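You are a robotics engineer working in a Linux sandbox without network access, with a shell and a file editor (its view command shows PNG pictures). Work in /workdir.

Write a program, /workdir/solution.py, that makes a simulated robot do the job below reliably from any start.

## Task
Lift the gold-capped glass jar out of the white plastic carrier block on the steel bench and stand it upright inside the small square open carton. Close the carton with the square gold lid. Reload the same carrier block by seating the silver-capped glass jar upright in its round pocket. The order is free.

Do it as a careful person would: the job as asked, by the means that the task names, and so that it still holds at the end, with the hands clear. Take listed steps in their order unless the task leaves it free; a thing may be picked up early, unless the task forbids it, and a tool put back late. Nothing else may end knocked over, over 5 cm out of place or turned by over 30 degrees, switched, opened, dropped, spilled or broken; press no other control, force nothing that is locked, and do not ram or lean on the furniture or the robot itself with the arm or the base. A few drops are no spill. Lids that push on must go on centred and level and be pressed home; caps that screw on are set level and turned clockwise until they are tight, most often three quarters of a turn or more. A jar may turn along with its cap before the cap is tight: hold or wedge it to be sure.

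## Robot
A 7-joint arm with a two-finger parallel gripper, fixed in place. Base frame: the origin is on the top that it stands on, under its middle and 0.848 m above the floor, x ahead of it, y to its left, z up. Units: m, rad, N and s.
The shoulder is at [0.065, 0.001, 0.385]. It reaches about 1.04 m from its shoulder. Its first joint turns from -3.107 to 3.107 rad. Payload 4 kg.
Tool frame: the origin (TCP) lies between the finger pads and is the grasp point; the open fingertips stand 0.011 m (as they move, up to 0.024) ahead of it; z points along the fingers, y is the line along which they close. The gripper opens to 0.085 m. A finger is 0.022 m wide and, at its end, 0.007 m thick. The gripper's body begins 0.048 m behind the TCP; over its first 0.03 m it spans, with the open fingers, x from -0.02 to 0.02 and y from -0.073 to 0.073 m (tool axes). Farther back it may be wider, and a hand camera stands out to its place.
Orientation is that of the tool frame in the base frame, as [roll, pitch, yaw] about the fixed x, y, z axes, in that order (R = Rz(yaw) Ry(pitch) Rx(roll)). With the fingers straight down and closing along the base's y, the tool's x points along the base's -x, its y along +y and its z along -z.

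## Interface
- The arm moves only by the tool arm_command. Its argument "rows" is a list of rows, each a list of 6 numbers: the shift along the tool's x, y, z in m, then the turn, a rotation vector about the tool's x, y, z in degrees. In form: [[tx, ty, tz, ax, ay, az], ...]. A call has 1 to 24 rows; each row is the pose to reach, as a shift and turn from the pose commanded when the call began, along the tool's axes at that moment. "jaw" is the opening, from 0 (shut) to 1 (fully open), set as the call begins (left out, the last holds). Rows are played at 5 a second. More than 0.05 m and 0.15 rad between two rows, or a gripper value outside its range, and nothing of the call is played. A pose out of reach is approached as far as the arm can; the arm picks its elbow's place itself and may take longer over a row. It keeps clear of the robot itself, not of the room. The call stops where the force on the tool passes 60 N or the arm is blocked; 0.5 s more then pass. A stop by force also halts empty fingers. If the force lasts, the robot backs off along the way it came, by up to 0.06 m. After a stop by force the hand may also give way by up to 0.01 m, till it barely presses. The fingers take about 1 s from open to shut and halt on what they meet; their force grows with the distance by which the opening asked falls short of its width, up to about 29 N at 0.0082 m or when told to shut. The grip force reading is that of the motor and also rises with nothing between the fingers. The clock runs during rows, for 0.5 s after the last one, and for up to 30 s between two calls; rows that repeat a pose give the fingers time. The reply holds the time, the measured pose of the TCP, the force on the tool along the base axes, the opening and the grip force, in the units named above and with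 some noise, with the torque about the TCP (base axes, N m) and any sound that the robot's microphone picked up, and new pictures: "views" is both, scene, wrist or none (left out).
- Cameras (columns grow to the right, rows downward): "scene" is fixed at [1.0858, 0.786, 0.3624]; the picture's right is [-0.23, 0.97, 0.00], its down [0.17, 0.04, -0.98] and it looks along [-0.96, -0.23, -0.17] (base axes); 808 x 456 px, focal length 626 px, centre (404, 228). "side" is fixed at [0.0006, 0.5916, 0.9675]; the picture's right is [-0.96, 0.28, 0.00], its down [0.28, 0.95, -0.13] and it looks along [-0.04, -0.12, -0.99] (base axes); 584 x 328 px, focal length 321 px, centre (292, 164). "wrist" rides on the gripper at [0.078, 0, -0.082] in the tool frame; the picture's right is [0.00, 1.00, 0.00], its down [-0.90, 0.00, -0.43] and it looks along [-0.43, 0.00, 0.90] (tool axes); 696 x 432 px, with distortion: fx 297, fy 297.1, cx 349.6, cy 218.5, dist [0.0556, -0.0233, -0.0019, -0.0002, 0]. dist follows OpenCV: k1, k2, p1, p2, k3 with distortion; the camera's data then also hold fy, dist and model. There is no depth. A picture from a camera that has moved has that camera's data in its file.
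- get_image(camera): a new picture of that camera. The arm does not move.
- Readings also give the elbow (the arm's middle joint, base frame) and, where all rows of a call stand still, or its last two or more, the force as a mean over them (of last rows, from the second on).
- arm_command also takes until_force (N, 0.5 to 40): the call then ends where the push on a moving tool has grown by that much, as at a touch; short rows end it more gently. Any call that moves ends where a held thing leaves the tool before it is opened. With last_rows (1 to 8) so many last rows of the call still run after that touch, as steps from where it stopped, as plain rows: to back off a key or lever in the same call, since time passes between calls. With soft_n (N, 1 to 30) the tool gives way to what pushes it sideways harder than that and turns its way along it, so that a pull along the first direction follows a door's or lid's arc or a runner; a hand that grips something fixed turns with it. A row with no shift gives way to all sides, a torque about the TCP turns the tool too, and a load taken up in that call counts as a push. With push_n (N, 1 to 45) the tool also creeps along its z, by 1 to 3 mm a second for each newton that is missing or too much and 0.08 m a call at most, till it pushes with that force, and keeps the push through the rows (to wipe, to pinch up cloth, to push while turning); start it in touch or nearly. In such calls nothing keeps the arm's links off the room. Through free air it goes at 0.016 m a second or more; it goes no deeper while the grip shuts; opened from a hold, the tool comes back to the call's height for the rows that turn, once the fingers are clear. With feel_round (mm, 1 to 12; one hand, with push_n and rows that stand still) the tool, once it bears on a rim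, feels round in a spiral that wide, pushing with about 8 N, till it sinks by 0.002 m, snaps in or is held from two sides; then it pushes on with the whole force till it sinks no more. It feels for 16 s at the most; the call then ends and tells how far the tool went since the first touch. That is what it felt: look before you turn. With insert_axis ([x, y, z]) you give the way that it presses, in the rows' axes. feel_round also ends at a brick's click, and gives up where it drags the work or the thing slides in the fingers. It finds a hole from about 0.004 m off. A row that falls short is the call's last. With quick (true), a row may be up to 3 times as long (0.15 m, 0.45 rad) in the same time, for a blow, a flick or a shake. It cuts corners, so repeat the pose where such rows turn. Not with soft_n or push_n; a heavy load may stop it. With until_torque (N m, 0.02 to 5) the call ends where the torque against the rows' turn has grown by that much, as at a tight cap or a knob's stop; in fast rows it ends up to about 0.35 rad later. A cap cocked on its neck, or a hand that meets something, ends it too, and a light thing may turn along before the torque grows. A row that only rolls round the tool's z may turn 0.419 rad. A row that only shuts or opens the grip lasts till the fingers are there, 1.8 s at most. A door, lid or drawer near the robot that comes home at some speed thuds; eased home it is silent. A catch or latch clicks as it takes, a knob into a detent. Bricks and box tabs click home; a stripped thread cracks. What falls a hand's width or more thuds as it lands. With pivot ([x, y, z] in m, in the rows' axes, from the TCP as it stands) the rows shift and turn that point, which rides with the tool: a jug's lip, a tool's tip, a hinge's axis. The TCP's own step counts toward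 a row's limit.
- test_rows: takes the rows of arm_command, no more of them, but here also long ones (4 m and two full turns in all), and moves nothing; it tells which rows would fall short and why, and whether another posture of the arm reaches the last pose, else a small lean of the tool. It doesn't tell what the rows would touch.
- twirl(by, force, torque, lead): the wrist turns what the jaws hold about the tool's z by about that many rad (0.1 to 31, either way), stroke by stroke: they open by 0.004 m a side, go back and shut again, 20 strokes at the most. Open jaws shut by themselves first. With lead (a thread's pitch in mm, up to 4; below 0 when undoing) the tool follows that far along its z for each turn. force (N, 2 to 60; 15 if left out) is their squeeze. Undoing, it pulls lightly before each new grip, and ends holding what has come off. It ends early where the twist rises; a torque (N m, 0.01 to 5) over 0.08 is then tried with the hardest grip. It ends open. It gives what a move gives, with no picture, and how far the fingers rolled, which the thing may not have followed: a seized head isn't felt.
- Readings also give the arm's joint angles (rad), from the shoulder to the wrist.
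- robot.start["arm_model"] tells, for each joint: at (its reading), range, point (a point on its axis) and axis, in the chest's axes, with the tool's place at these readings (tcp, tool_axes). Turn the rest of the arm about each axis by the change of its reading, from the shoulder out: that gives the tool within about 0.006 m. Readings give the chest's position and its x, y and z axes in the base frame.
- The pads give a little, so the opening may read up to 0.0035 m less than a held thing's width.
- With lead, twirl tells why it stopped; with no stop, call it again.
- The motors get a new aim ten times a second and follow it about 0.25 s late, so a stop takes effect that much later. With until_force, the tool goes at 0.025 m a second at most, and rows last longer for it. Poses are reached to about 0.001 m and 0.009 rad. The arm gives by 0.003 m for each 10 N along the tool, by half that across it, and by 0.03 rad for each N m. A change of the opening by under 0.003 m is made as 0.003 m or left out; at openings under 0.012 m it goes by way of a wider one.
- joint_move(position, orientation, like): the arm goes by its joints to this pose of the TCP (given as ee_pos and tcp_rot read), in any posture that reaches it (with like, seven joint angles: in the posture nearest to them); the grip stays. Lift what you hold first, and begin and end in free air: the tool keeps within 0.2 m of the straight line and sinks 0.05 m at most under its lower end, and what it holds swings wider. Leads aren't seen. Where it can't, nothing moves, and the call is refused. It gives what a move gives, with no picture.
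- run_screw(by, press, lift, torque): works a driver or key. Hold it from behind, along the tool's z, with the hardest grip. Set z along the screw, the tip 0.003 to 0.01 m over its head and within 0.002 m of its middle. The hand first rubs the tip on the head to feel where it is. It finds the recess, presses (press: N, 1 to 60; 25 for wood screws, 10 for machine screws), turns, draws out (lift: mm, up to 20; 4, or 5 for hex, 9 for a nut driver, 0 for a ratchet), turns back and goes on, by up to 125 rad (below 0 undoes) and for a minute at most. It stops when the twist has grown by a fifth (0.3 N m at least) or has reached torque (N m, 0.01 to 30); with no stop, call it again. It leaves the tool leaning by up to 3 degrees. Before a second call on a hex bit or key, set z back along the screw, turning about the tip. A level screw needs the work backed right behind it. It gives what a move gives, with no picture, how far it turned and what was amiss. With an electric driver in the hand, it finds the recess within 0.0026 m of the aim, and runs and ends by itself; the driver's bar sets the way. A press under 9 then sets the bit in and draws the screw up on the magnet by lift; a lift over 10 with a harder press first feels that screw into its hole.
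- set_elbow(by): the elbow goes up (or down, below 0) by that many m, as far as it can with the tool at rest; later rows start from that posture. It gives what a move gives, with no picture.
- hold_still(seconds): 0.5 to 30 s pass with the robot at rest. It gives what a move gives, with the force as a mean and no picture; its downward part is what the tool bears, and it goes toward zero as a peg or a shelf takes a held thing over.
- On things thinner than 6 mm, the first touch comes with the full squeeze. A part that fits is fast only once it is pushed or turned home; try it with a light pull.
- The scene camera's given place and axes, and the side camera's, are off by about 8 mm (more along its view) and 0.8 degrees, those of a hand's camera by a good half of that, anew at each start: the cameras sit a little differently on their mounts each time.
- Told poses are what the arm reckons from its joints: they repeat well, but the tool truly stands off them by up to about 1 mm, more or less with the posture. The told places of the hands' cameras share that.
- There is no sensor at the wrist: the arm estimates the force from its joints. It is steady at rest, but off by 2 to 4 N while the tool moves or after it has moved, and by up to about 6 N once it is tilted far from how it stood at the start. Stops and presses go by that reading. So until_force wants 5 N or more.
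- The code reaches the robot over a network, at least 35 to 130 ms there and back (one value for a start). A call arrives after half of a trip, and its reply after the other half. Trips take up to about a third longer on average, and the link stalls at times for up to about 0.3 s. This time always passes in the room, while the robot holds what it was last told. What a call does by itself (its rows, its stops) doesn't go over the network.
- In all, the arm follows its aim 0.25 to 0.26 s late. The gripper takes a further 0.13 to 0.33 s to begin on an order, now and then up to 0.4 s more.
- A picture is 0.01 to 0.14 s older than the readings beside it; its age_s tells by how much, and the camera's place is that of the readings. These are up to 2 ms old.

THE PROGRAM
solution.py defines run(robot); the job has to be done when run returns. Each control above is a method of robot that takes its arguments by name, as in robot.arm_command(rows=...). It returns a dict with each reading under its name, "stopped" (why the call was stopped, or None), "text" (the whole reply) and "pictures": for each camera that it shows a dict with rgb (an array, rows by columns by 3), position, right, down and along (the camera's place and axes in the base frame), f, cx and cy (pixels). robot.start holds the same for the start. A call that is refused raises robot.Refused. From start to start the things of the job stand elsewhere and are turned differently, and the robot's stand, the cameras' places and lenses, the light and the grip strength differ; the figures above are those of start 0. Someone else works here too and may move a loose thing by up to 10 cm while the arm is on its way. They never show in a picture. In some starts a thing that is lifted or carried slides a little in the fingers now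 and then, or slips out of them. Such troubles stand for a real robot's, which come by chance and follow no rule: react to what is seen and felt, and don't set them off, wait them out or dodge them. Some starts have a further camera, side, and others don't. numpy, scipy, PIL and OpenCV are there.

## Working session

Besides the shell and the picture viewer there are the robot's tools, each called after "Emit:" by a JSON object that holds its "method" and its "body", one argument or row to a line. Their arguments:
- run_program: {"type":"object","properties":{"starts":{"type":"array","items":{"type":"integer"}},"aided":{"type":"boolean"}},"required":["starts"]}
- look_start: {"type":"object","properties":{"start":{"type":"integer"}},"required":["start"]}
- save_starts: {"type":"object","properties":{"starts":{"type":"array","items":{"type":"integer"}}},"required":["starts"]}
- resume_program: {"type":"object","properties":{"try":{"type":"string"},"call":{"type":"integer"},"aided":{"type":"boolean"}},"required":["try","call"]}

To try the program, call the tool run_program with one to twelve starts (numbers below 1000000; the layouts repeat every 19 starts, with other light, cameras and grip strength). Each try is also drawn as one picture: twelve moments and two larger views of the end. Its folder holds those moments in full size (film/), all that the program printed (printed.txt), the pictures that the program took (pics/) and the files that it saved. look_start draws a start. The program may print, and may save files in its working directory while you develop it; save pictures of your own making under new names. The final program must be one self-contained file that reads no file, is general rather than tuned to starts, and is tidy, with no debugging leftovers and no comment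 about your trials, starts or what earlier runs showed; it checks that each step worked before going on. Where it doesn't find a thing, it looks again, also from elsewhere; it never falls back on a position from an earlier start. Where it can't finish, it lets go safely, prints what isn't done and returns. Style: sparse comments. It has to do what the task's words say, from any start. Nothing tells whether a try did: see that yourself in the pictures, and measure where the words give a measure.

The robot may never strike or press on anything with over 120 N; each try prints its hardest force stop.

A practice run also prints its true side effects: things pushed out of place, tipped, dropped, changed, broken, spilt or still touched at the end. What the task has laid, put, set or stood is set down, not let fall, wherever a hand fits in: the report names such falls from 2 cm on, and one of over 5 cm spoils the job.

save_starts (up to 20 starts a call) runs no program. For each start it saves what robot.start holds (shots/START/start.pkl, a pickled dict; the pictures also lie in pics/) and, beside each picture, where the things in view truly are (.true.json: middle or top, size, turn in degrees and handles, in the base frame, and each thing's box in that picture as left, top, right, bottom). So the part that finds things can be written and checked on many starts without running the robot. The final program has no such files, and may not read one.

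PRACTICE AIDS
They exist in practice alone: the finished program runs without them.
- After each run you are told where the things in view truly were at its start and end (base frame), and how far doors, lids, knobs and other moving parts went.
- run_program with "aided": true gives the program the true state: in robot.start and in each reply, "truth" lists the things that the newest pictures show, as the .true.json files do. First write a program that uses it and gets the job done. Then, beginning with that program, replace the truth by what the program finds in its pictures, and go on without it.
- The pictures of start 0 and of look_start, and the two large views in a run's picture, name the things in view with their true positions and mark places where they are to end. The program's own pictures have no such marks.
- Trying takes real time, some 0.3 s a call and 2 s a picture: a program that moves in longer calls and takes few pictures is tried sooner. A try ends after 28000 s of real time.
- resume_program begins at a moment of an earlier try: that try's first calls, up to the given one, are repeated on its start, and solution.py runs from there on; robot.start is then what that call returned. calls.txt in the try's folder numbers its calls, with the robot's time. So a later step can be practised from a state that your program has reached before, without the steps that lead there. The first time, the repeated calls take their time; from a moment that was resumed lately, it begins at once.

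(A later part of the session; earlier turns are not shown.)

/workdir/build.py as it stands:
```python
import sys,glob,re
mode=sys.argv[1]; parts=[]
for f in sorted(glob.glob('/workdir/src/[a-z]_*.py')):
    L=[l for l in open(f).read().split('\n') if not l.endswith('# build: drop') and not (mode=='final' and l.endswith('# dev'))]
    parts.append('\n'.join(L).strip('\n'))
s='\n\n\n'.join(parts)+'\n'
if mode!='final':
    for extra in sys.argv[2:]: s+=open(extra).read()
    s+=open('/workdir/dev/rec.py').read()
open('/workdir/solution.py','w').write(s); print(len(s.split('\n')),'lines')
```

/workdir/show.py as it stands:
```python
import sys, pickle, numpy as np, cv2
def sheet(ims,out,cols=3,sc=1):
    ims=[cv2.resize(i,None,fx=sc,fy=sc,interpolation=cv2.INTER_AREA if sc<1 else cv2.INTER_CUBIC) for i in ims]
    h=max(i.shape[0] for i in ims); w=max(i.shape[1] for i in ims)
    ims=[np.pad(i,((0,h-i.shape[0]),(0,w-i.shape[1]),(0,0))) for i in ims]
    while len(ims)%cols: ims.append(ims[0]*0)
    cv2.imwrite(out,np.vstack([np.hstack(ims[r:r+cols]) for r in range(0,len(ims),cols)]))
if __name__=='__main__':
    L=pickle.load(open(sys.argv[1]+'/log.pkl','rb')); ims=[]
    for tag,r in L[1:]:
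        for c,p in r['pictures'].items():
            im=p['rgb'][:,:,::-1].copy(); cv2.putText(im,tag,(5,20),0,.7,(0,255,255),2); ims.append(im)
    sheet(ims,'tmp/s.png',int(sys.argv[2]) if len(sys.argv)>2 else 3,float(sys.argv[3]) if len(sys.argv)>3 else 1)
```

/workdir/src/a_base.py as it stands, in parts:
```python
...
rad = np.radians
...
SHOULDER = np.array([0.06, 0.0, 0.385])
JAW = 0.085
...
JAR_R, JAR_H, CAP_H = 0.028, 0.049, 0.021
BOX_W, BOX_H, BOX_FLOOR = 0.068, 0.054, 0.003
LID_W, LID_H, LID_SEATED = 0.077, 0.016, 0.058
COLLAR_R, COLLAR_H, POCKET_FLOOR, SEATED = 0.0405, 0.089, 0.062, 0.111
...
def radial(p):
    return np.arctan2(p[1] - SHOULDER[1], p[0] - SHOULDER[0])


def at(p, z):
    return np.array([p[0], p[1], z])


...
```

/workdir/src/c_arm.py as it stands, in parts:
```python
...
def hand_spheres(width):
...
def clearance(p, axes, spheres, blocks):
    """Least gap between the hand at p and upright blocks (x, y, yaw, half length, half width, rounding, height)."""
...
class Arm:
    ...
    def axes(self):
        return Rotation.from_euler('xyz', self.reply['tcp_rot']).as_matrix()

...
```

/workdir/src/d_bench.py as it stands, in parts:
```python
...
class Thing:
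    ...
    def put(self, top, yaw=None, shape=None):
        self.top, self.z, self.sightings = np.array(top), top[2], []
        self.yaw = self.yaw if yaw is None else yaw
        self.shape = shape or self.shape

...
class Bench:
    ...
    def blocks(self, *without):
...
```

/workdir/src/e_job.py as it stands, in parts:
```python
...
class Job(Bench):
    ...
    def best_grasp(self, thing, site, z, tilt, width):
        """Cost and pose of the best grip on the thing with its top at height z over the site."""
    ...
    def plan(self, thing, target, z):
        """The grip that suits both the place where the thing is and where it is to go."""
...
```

```bash
cd /workdir && cat src/e_job.py; cat dev/x_flip.py; cat dev/rec.py; cat lg.sh
```

```text
from d_bench import *  # build: drop

# ---------------------------------------------------------------- the job


class Held:
    """A thing in the fingers: the middle of its top and its axes, in the tool's frame."""

    def __init__(self, thing, tcp, tool):
        self.thing = thing
        self.origin, self.axes = (thing.top - tcp) @ tool, tool.T @ turn(thing.yaw * UP)

    def corners(self):
        lid = self.thing.shape is LID
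        rim = rectangle(LID_W, LID_W, 0, 16, 1)[0] if lid else circle(JAR_R, 0, 16)[0]
        return self.origin + np.vstack([rim, rim - (LID_H if lid else JAR_H) * UP, [0 * UP]]) @ self.axes.T

    def spheres(self):
        corners = self.corners()
        return np.c_[corners, np.zeros(len(corners))]

    def lean(self):
        """The tool's tilt at which the thing is upright."""
        return np.arctan2(self.axes[0, 2], -self.axes[2, 2])

    def pose_for(self, top, az):
        return Pose(top - frame(az, self.lean()) @ self.origin, az, self.lean())

    def check(self, view, arm):
        """Follows the thing if it has slid or turned in the fingers."""
        shape, tool = self.thing.shape, arm.axes
        origin, axes = arm.tcp + tool @ self.origin, tool @ self.axes
        out = np.cross(tool[:, 1], UP)

        def place(v):
            return origin + v[0] * out + v[1] * tool[:, 1] + v[2] * UP, turn(v[3] * tool[:, 1]) @ axes

        spread = [0.003, 0.001, 0.003, 0.05]
        best = view.settle(shape, place, [np.zeros(4)], spread)
        score = view.match(shape, *place(best))[0]
        if score < 0.8 or np.linalg.norm(best[:3]) > 0.001:
            starts = [(x, 0, z, a) for x in np.arange(-4, 5) * 0.002 for z in np.arange(-7, 4) * 0.002
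                      for a in rad(np.arange(-24, 25, 8))]
            other = view.settle(shape, place, starts, spread)
            if view.match(shape, *place(other))[0] > score + 0.03:
                best, score = other, view.match(shape, *place(other))[0]
        note('held', self.thing.name, round(score, 2), best[:3] * 1e3, np.degrees(best[3]).round(1))  # dev
        if score < 0.55:
            raise Slipped(f'the {self.thing.name} no longer sits in the fingers')
        if np.linalg.norm(best[:3]) > 0.001 or abs(best[3]) > rad(3):
            origin, axes = place(best)
            self.origin, self.axes = (origin - arm.tcp) @ tool, tool.T @ axes
        view.hide(arm.tcp + self.corners() @ tool.T, 5)


def grasp(top, az, tilt, width, depth):
    """The pose at which the pads' lowest corners reach that deep down a thing's sides."""
    axes = frame(az, tilt)
    behind = 0.011 * np.cos(2 * tilt) * (1 - 0.5 * np.sin(2 * tilt))
    return Pose(top - behind * unit(az) - depth * UP - fingertip(width) * axes[:, 2] + 0.011 * axes[:, 0], az, tilt)


class Job(Bench):
    def grip_of(self, thing):
        """Width and depth of the grip."""
        return (LID_W, 0.013) if thing is self.lid else (2 * JAR_R, 0.012 if thing is self.gold else 0.016)

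    def best_grasp(self, thing, site, z, tilt, width):
        """Cost and pose of the best grip on the thing with its top at height z over the site."""
        outward = radial(site.top)
        if thing is self.lid:
            headings = outward + wrap(site.yaw - outward, np.pi / 2) + rad([0, -90, 90])
        else:
            headings = outward + rad(np.arange(-75, 76, 15))
        spheres, blocks = hand_spheres(width), self.blocks(thing, site)
        options = []
        for az in headings:
            pose = grasp(at(site.top, z), az, tilt, *self.grip_of(thing))
            gap = clearance(pose.p, pose.axes, spheres, blocks)
            cost = (strain(pose.p + np.outer([0, 0.05], UP), pose.axes).max() + 0.5 * (az - outward) ** 2
                    + 100 * max(0, 0.02 - gap) + (np.inf if gap < 0.002 else 0))
            options.append((cost, pose))
        return min(options, key=lambda o: o[0])

    def plan(self, thing, target, z):
        """The grip that suits both the place where the thing is and where it is to go."""
        options = []
        for tilt in rad(np.arange(0, 61, 5)):
            cost, pose = self.best_grasp(thing, thing, thing.z, tilt, JAW)
            options.append((cost + self.best_grasp(thing, target, z, tilt, JAW)[0] + 0.6 * tilt, pose))
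        cost, pose = min(options, key=lambda o: o[0])
        note('plan', thing.name, round(cost, 2), np.degrees([pose.az, pose.tilt]).round())  # dev
        return pose if np.isfinite(cost) else None

    def pick(self, thing, target, z):
        arm = self.arm
        width, depth = self.grip_of(thing)
        arm.jaw(JAW)
        for _ in range(6):
            pose = self.plan(thing, target, z)
            if pose is None:
                raise Setback(f'there is no way to carry the {thing.name}')
            if self.observe(thing, pose, 0.06) > 0.01:
                continue
            az = pose.az + (wrap(thing.yaw - pose.az, np.pi / 2) if thing is self.lid else 0)
            self.travel(grasp(thing.top, az, pose.tilt, width, depth).shifted((depth + 0.012) * UP))
            self.look()
            moved = self.spot(thing, share=0.3)
            if moved is None or moved > 0.004:
                continue
            pose = grasp(thing.top, az, pose.tilt, width, depth)
            arm.move(pose.shifted((depth + 0.004) * UP))
            if arm.feel(pose, 8) < 0.003:
                self.look()
                moved = self.spot(thing, share=0.3)
                if moved is not None and moved < 0.004:
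                    break
            arm.move(pose.shifted(0.04 * UP))
        else:
            raise Setback(f'the fingers did not get round the {thing.name}')
        # The card lid bears only a light squeeze.
        for opening in (0.0795, 0.0756) if thing is self.lid else (0.052,):
            arm.jaw(opening)
        self.look()
        if self.spot(thing, share=0.3) is None or (thing is not self.lid and arm.width < 0.0535):
            self.let_go()
            raise Setback(f'the fingers missed the {thing.name}')
        self.held = Held(thing, arm.tcp, arm.axes)
        self.held.check(self.view, arm)
        arm.move(arm.pose.shifted((0.04 if thing.z == SEATED else 0.02) * UP), step=0.01)

    def let_go(self):
        self.held = None
        self.arm.jaw(min(JAW, self.arm.width + 0.012))
        self.arm.move(self.arm.pose.shifted(0.03 * UP), step=0.015)
        self.arm.jaw(JAW)

    def place(self, target, z, entry):
        """Lowers the held thing until its top is at z on the target; entry is the top's height at first touch."""
        arm, held = self.arm, self.held
        thing = held.thing

        def seat(az):
            if thing is self.lid:
                az += wrap(target.yaw - az, np.pi / 2)
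            return held.pose_for(at(target.top, z), az)

        rise = (entry - z) * UP
        for _ in range(6):
            cost, pose = self.best_grasp(thing, target, z, held.lean(), JAW)
            if not np.isfinite(cost):
                raise Setback(f'the {target.name} is out of reach')
            if self.observe(target, seat(pose.az).shifted(rise), 0.014) > 0.01:
                continue
            self.travel(seat(pose.az).shifted(rise + 0.012 * UP))
            self.look()
            score, share = self.view.match(target.shape, target.top, turn(target.yaw * UP))
            note('above', round(score, 2), round(share, 2))  # dev
            goal = seat(pose.az)
            arm.move(goal.shifted(rise + 0.004 * UP), step=0.01, rest=1)
            # The fingers do not fit into the carton.
            short = max(0, BOX_H + 0.0015 - lowest(goal, hand_spheres(arm.width))) if thing is self.gold else -0.001
            left = arm.feel(goal.shifted(short * UP), 9)
            self.look()
            top = arm.tcp + arm.axes @ held.origin
            note('in', left, top - at(target.top, z), np.degrees(held.lean() - goal.tilt))  # dev
            if top[2] < z + short + 0.005 and abs(held.lean() - goal.tilt) < rad(7):
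                self.let_go()
                thing.put(at(target.top, z), target.yaw)
                target.sightings = []
                return
            arm.move(arm.pose.raised_to(goal.p[2] + rise[2] + 0.014), step=0.01)
        raise Setback(f'the {thing.name} did not go home')

    def press_lid(self):
        arm = self.arm
        near = arm.pose
        self.observe(self.lid, near, 0.0)
        arm.jaw(0)
        pose = grasp(self.lid.top, near.az, near.tilt, 0, 0)
        self.travel(pose.shifted(0.012 * UP))
        left = arm.feel(pose.shifted(-0.006 * UP), 10)
        note('pressed', left, lowest(arm.pose, hand_spheres(0)))  # dev
        arm.move(pose.shifted(0.04 * UP))
        arm.jaw(JAW)

    def work(self):
        self.discover()
        self.pick(self.gold, self.carton, JAR_H + BOX_FLOOR)
        self.carrier.shape = EMPTY_CARRIER
        self.place(self.carton, JAR_H + BOX_FLOOR, JAR_H + BOX_H)
        self.carton.shape = BOX
        self.observe(self.carton, self.arm.pose)
        self.spot(self.gold)
        self.pick(self.lid, self.carton, LID_SEATED)
        self.place(self.carton, LID_SEATED, BOX_H + LID_H)
        self.press_lid()
        self.pick(self.silver, self.carrier, SEATED)
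        self.place(self.carrier, SEATED, COLLAR_H + JAR_H)
        self.observe(self.silver, self.arm.pose)


def run(robot):
    try:
        Job(robot).work()
    except Setback as trouble:
        print('Not done:', trouble)


def _work(self):
    arm = self.arm
    self.discover()
    c = at(self.silver.top, 0); az = radial(c) + rad(5)
    def hold(z, t):
        A = frame(az, rad(t)); return Pose(at(c, z) - (fingertip(.056) - .012) * A[:, 2], az, rad(t))
    def shots():
        arm.jaw(JAW); arm.move(arm.pose.shifted(.1 * UP))
        for h, sw in ((.2, 0), (.2, 60), (.14, -40), (.32, 0)):
            arm.move(self.overhead(at(c, .03), h, rad(sw)), rest=2); self.look()
        self.survey(self.bearing)
        robot = arm.robot; robot.get_image(camera='scene')
    z = [.0245, .028, .0245, .028, .0245]
    for k in range(4):
        arm.move(hold(.14, -30)); arm.move(hold(.07, -30), rest=2); self.look()
        arm.feel(hold(z[k], -30), 8); self.look(); arm.jaw(.051); self.look()
        arm.move(hold(.045, -30), hold(.045, 60), step=.02, rest=1); self.look()
        note('left', arm.feel(hold(z[k + 1] - .001, 60), 7)); arm.jaw(.062); arm.stay(5); self.look(); shots()
Job.work = _work


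import pickle as _pk, traceback as _tb
np.set_printoptions(precision=4, suppress=True, linewidth=250, legacy='1.25')
_LOG = open('log.txt', 'w'); _CALLS = []


def note(*x):
    _LOG.write('%3d ' % len(_CALLS) + ' '.join(map(str, x)) + '\n'); _LOG.flush()


class _Rec:
    def __init__(s, r): s.r, s.start, s.Refused = r, r.start, r.Refused
    def __getattr__(s, n):
        def f(**k):
            out = getattr(s.r, n)(**k); _CALLS.append((n, k, out)); return out
        return f


_run = run


def run(robot):
    try: _run(_Rec(robot))
    except Exception: note(_tb.format_exc()); print(_tb.format_exc()[-300:])
    finally: _pk.dump((robot.start, _CALLS), open('calls.pkl', 'wb'))
# lg.sh RUN [from] [to] [width]: log without plain moves
awk -v a=${2:-0} -v b=${3:-9999} '$1>=a && $1<=b || $1!~/^[0-9]+$/' /workdir/runs/$1/log.txt | grep -v -E "^ *[0-9]+   (stay|play).*[0-9]  $" | sed 's/stopped in row \([0-9]*\): the force on the tool changed.*got/TOUCH\1/; s/-capped jar//g; s/array//g' | cut -c1-${4:-170}
```

```bash
cd /workdir && python3 build.py dev && cat dev/dv.py && cat dev/pic.py && python3 -c "
import pickle,numpy as np
L=pickle.load(open('tmp/lay.pkl','rb'))
np.set_printoptions(precision=3,suppress=True,linewidth=200)
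for k,l in enumerate(L if isinstance(L,list) else L.values()): print(k,l)
"; ls dev runs
```

```text
987 lines
import sys,pickle,time; sys.path[:0]=['/workdir/src','/workdir']
from b_see import *
from show import sheet
np.set_printoptions(precision=4,suppress=True,linewidth=200)
def mkview(r,mount=None):
    v=View(r['pictures']['wrist'],mount); v.hide_fingers(np.array(r['ee_pos']),Rotation.from_euler('xyz',r['tcp_rot']).as_matrix(),r['width']); return v
def draw(im,v,shape,o,A,col=(0,0,255),k=1):
    uv,n,sh,seen=v.outline(shape,o,A)
    for p in uv[seen]: cv2.circle(im,tuple(np.round((p+.5)*k-.5).astype(int)),0 if k==1 else 1,col,-1)
def base(v,k=1):
    im=v.picture['rgb'][:,:,::-1].copy(); im[v.free<.5]=im[v.free<.5]*.6+[60,0,60]
    return cv2.resize(im,None,fx=k,fy=k,interpolation=cv2.INTER_CUBIC)
def tr(r,name):
    for t in r.get('truth',[]):
        if t['name']==name: return np.array(t.get('centre',t.get('top'))),rad(t.get('yaw',0))
# pic.py RUN cols scale idx...   (idx as in log.txt; 'all' = every picture)
import sys,pickle,cv2; sys.path.insert(0,'/workdir')
from show import sheet
st,C=pickle.load(open(f'/workdir/runs/{sys.argv[1]}/calls.pkl','rb')); ims=[]
idx=range(1,len(C)+1) if sys.argv[4]=='all' else [j for a in sys.argv[4:] for j in (range(int(a.split('-')[0]),min(len(C),int(a.split('-')[-1]))+1))]
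for i in idx:
    for c,p in (C[i-1][2].get('pictures') or {}).items():
        im=p['rgb'][:,:,::-1].copy(); cv2.putText(im,str(i),(5,28),0,1,(0,255,255),2); ims.append(im)
sheet(ims,'/workdir/tmp/s.png',int(sys.argv[2]),float(sys.argv[3]))
0 (array([0.164, 0.729, 0.008]), -97.0, array([0.016, 0.744, 0.027]), -5.0, array([0.025, 0.5  , 0.062]), array([0.21 , 0.54 , 0.021]), -90.0, [-0.2209, 0.4031, 0.3598])
1 (array([0.14 , 0.664, 0.008]), -15.0, array([0.04 , 0.854, 0.027]), -143.0, array([0.025, 0.5  , 0.062]), array([0.21 , 0.54 , 0.021]), -90.0, [-0.0623, 0.455, 0.3693])
2 (array([0.185, 0.755, 0.008]), 39.0, array([0.044, 0.722, 0.027]), -170.0, array([0.025, 0.5  , 0.062]), array([0.21 , 0.54 , 0.021]), -90.0, [0.2688, 0.3346, 0.3324])
3 (array([0.152, 0.848, 0.008]), 9.0, array([-0.016,  0.704,  0.027]), -127.0, array([0.025, 0.5  , 0.062]), array([0.21 , 0.54 , 0.021]), -90.0, [0.0465, 0.431, 0.2863])
4 (array([ 0.969, -0.142,  0.008]), 80.0, array([0.833, 0.026, 0.027]), 46.0, array([ 0.55 , -0.025,  0.062]), array([ 0.59 , -0.21 ,  0.021]), 180.0, [0.4099, -0.2367, 0.3011])
5 (array([0.209, 0.721, 0.008]), -112.0, array([-0.018,  0.762,  0.027]), 155.0, array([0.025, 0.5  , 0.062]), array([0.21 , 0.54 , 0.021]), -90.0, [-0.1261, 0.4428, 0.3248])
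6 (array([0.23 , 0.881, 0.008]), -133.0, array([0.07 , 0.79 , 0.027]), -176.0, array([0.025, 0.5  , 0.062]), array([0.21 , 0.54 , 0.021]), -90.0, [0.3689, 0.2617, 0.2935])
7 (array([0.147, 0.715, 0.008]), 57.0, array([0.041, 0.582, 0.027]), -74.0, array([0.025, 0.45 , 0.062]), array([0.21 , 0.49 , 0.021]), -90.0, [-0.0964, 0.4497, 0.3801])
8 (array([0.19 , 0.883, 0.008]), 22.0, array([0.04 , 0.872, 0.027]), 63.0, array([0.025, 0.55 , 0.062]), array([0.21 , 0.59 , 0.021]), -90.0, [0.0691, 0.4183, 0.337])
9 (array([0.198, 0.747, 0.008]), 145.0, array([0.059, 0.755, 0.027]), -139.0, array([0.025, 0.5  , 0.062]), array([0.21 , 0.54 , 0.021]), -90.0, [-0.1991, 0.3874, 0.344])
10 (array([0.21 , 0.643, 0.008]), -173.0, array([-0.008,  0.623,  0.027]), -79.0, array([0.025, 0.5  , 0.062]), array([0.21 , 0.54 , 0.021]), -90.0, [0.2377, 0.3938, 0.3313])
11 (array([0.249, 0.698, 0.008]), 18.0, array([0.09 , 0.765, 0.027]), 16.0, array([0.025, 0.5  , 0.062]), array([0.21 , 0.54 , 0.021]), -90.0, [0.3054, 0.4295, 0.3248])
12 (array([0.233, 0.762, 0.008]), 136.0, array([0.089, 0.817, 0.027]), -70.0, array([0.025, 0.55 , 0.062]), array([0.21 , 0.59 , 0.021]), -90.0, [0.0853, 0.4394, 0.3692])
13 (array([0.247, 0.687, 0.008]), -1.0, array([0.032, 0.687, 0.027]), -20.0, array([0.025, 0.5  , 0.062]), array([0.21 , 0.54 , 0.021]), -90.0, [0.1349, 0.4397, 0.3801])
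14 (array([0.139, 0.692, 0.008]), -150.0, array([0.101, 0.82 , 0.027]), 83.0, array([0.025, 0.5  , 0.062]), array([0.21 , 0.54 , 0.021]), -90.0, [-0.1712, 0.4264, 0.2834])
15 (array([0.197, 0.865, 0.008]), 152.0, array([0.012, 0.788, 0.027]), 77.0, array([0.025, 0.45 , 0.062]), array([0.21 , 0.49 , 0.021]), -90.0, [-0.2303, 0.2979, 0.3792])
16 (array([0.145, 0.763, 0.008]), -163.0, array([0.003, 0.77 , 0.027]), -63.0, array([0.025, 0.45 , 0.062]), array([0.21 , 0.49 , 0.021]), -90.0, [0.245, 0.4847, 0.3106])
17 (array([0.197, 0.872, 0.008]), -170.0, array([0.061, 0.75 , 0.027]), 173.0, array([0.025, 0.5  , 0.062]), array([0.21 , 0.54 , 0.021]), -90.0, [-0.0446, 0.4467, 0.3662])
18 (array([ 0.738, -0.256,  0.008]), -138.0, array([ 0.972, -0.032,  0.027]), 134.0, array([ 0.55 , -0.025,  0.062]), array([ 0.59 , -0.21 ,  0.021]), 180.0, [0.3631, -0.2117, 0.3187])
dev:
dims.py
dv.py
pic.py
rec.py
t1.py
t2.py
t2b.py
t3.py
t4.py
t5.py
t6.py
x_flip.py

runs:
002_start0
003_start0
004_start0
005_start1
006_start1
007_start1
007_start7
008_start10
008_start11
008_start13
008_start29
008_start30
008_start32
008_start48
008_start51
008_start67
009_start1
010_start1
011_start0
011_start2
011_start4
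011_start6
011_start7
011_start8
012_start1
013_start1
013_start3
013_start5
014_start5
```

```bash
cd /workdir && cat > dev/t7.py <<'EOF'
import sys,pickle,time; sys.path[:0]=['/workdir/src','/workdir']
import builtins; builtins.note=lambda *a:None
from e_job import *
np.set_printoptions(precision=3,suppress=True,linewidth=200)
L=pickle.load(open('tmp/lay.pkl','rb'))
class R: start={'pictures':{},'ee_pos':[0,.4,.3],'tcp_rot':[3.14,0,0],'width':.085}
def mk(l):
    j=Job(R()); j.lid.put(at(l[0],LID_H),rad(l[1])); j.carton.put(at(l[2],BOX_H),rad(l[3])); j.carrier.put(at(l[4],COLLAR_H),rad(l[6])+np.pi/2); j.gold.put(at(l[4],SEATED)); j.silver.put(at(l[5],JAR_H)); return j
if __name__=='__main__':
  for k,l in enumerate(L):
    j=mk(l); out=[]; t0=time.time()
    for thing,target,z in ((j.gold,j.carton,.052),(j.lid,j.carton,LID_SEATED),(j.silver,j.carrier,SEATED)):
        p=j.plan(thing,target,z)
        if p is None: out.append('NONE'); 
        else:
            c,q=j.best_grasp(thing,target,z,p.tilt,JAW)
            gap=[clearance(x.p,x.axes,hand_spheres(JAW),j.blocks(thing,s)) for x,s in ((p,thing),(q,target))]
            out.append('t%2d sw%4d/%4d d%.3f/%.3f gap%2d/%2d'%(np.degrees(p.tilt),np.degrees(p.az-radial(p.p)),np.degrees(q.az-radial(q.p)),*[np.linalg.norm(x.p-.3095*x.axes[:,2]-SHOULDER) for x in (p,q)],*np.array(gap)*1e3))
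        thing.put(at(target.top,z),target.yaw)
    print(k,' | '.join(out),round(time.time()-t0,1))
EOF
python3 dev/t7.py; python3 -c "
import json;print(json.load(open('/workdir/shots/0/pics/000_scene.true.json')))" | cut -c1-1500; ls shots/0 shots/0/pics
```

```text
{'time_s': 0.0, 'things': [{'name': 'gift box', 'top': [0.016, 0.744, 0.003], 'size': [0.062, 0.062], 'yaw': -5.0}, {'name': 'carton lid', 'centre': [0.164, 0.729, 0.008], 'size': [0.077, 0.077, 0.016], 'yaw': -97.0, 'tilt': 0, 'foot_top_z': [0.0, 0.016], 'box': [474, 339, 534, 373]}, {'name': 'jar carton', 'centre': [0.016, 0.744, 0.027], 'size': [0.068, 0.068, 0.054], 'yaw': -5.0, 'tilt': 0, 'foot_top_z': [0.0, 0.054], 'box': [497, 293, 542, 338]}, {'name': 'silver-capped cream jar', 'centre': [0.21, 0.54, 0.021], 'size': [0.054, 0.054, 0.041], 'yaw': -90.0, 'tilt': 0, 'foot_top_z': [0.0, 0.041], 'box': [360, 347, 395, 366]}, {'name': 'puck', 'top': [0.025, 0.5, 0.062], 'size': [0.057, 0.057], 'yaw': -90.0}, {'name': 'jar cap', 'centre': [0.025, 0.5, 0.1], 'size': [0.056, 0.056, 0.021], 'yaw': -90.0, 'tilt': 0, 'foot_top_z': [0.09, 0.111], 'box': [368, 259, 399, 278]}, {'name': 'jar puck', 'centre': [0.025, 0.5, 0.044], 'size': [0.111, 0.147, 0.089], 'yaw': -90.0, 'tilt': 0, 'foot_top_z': [0.0, 0.089], 'box': [344, 271, 420, 336]}]}
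shots/0:
pics
start.pkl

shots/0/pics:
000_scene.json
000_scene.png
000_scene.true.json
000_side.json
000_side.png
000_side.true.json
000_wrist.json
000_wrist.png
000_wrist.true.jsonTraceback (most recent call last):
  File "/workdir/dev/t7.py", line 11, in <module>
    j=mk(l); out=[]; t0=time.time()
  File "/workdir/dev/t7.py", line 8, in mk
    j=Job(R()); j.lid.put(at(l[0],LID_H),rad(l[1])); j.carton.put(at(l[2],BOX_H),rad(l[3])); j.carrier.put(at(l[4],COLLAR_H),rad(l[6])+np.pi/2); j.gold.put(at(l[4],SEATED)); j.silver.put(at(l[5],JAR_H)); return j
                             ~^^^
TypeError: 'int' object is not subscriptable
```

```bash
cd /workdir && sed -i "s#^L=pickle.load(open('tmp/lay.pkl','rb'))#L=list(pickle.load(open('tmp/lay.pkl','rb')).values())#" dev/t7.py && python3 dev/t7.py
```

```text
0 t10 sw   0/   0 d0.448/0.691 gap20/69 | t10 sw   1/  -8 d0.685/0.692 gap38/12 | t 0 sw   0/   0 d0.561/0.503 gap56/165 0.3
1 t29 sw   0/   0 d0.343/0.698 gap19/123 | t45 sw  -8/  35 d0.474/0.695 gap23/13 | t 0 sw   0/   0 d0.561/0.503 gap56/229 0.3
2 t 5 sw   0/   0 d0.476/0.695 gap20/60 | t20 sw -41/   8 d0.694/0.618 gap48/13 | t 0 sw   0/   0 d0.561/0.503 gap56/149 0.2
3 t 5 sw   0/   0 d0.476/0.681 gap20/128 | t35 sw  15/ -43 d0.691/0.595 gap96/13 | t 0 sw   0/   0 d0.561/0.503 gap56/138 0.2
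4 t14 sw   0/   0 d0.410/0.692 gap20/126 | t50 sw  -1/  44 d0.700/0.636 gap73/13 | t 0 sw   0/   0 d0.571/0.492 gap57/188 0.2
5 t14 sw   0/   0 d0.421/0.685 gap20/137 | t14 sw -10/ -30 d0.661/0.699 gap102/13 | t 0 sw   0/   0 d0.561/0.503 gap56/170 0.2
6 t20 sw   0/   0 d0.394/0.683 gap20/105 | t55 sw -32/   4 d0.718/0.554 gap19/12 | t 0 sw   0/   0 d0.561/0.503 gap56/197 0.2
7 t 0 sw   0/   0 d0.453/0.583 gap19/65 | t 5 sw -26/  14 d0.698/0.556 gap85/12 | t 0 sw   0/   0 d0.513/0.453 gap56/95 0.2
8 t35 sw   0/   0 d0.369/0.694 gap19/69 | t59 sw  30/ -28 d0.705/0.668 gap57/12 | t 0 sw   0/   0 d0.609/0.553 gap55/215 0.2
9 t10 sw   0/   0 d0.448/0.700 gap20/51 | t14 sw -24/  40 d0.691/0.697 gap21/13 | t 0 sw   0/   0 d0.561/0.503 gap56/166 0.2
10 t 0 sw   0/   0 d0.503/0.627 gap19/53 | t 0 sw  20/   4 d0.663/0.627 gap51/11 | t 0 sw   0/   0 d0.561/0.503 gap56/86 0.2
11 t14 sw   0/   0 d0.421/0.684 gap20/78 | t14 sw  33/  18 d0.661/0.690 gap76/13 | t 0 sw   0/   0 d0.561/0.503 gap56/178 0.2
12 t25 sw   0/   0 d0.418/0.685 gap20/70 | t25 sw -31/  22 d0.678/0.699 gap27/13 | t 0 sw   0/   0 d0.609/0.553 gap55/179 0.2
13 t 0 sw   0/   0 d0.503/0.688 gap19/116 | t 5 sw  14/ -22 d0.688/0.663 gap87/12 | t 0 sw   0/   0 d0.561/0.503 gap56/133 0.2
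14 t25 sw   0/   0 d0.368/0.689 gap20/72 | t25 sw  36/  -4 d0.602/0.692 gap69/13 | t 0 sw   0/   0 d0.561/0.503 gap56/228 0.2
15 t20 sw   0/   0 d0.344/0.682 gap20/105 | t40 sw -19/ -16 d0.701/0.606 gap63/13 | t 0 sw   0/   0 d0.513/0.453 gap56/181 0.2
16 t14 sw   0/   0 d0.371/0.691 gap20/60 | t14 sw  23/  22 d0.698/0.699 gap29/13 | t 0 sw   0/   0 d0.513/0.453 gap56/181 0.2
17 t10 sw   0/   0 d0.448/0.695 gap20/96 | t45 sw  18/  -6 d0.693/0.541 gap45/13 | t 0 sw   0/   0 d0.561/0.503 gap56/172 0.2
18 t45 sw -45/   0 d0.370/0.695 gap18/192 | NONE | t 0 sw   0/   0 d0.571/0.492 gap57/295 0.2
```

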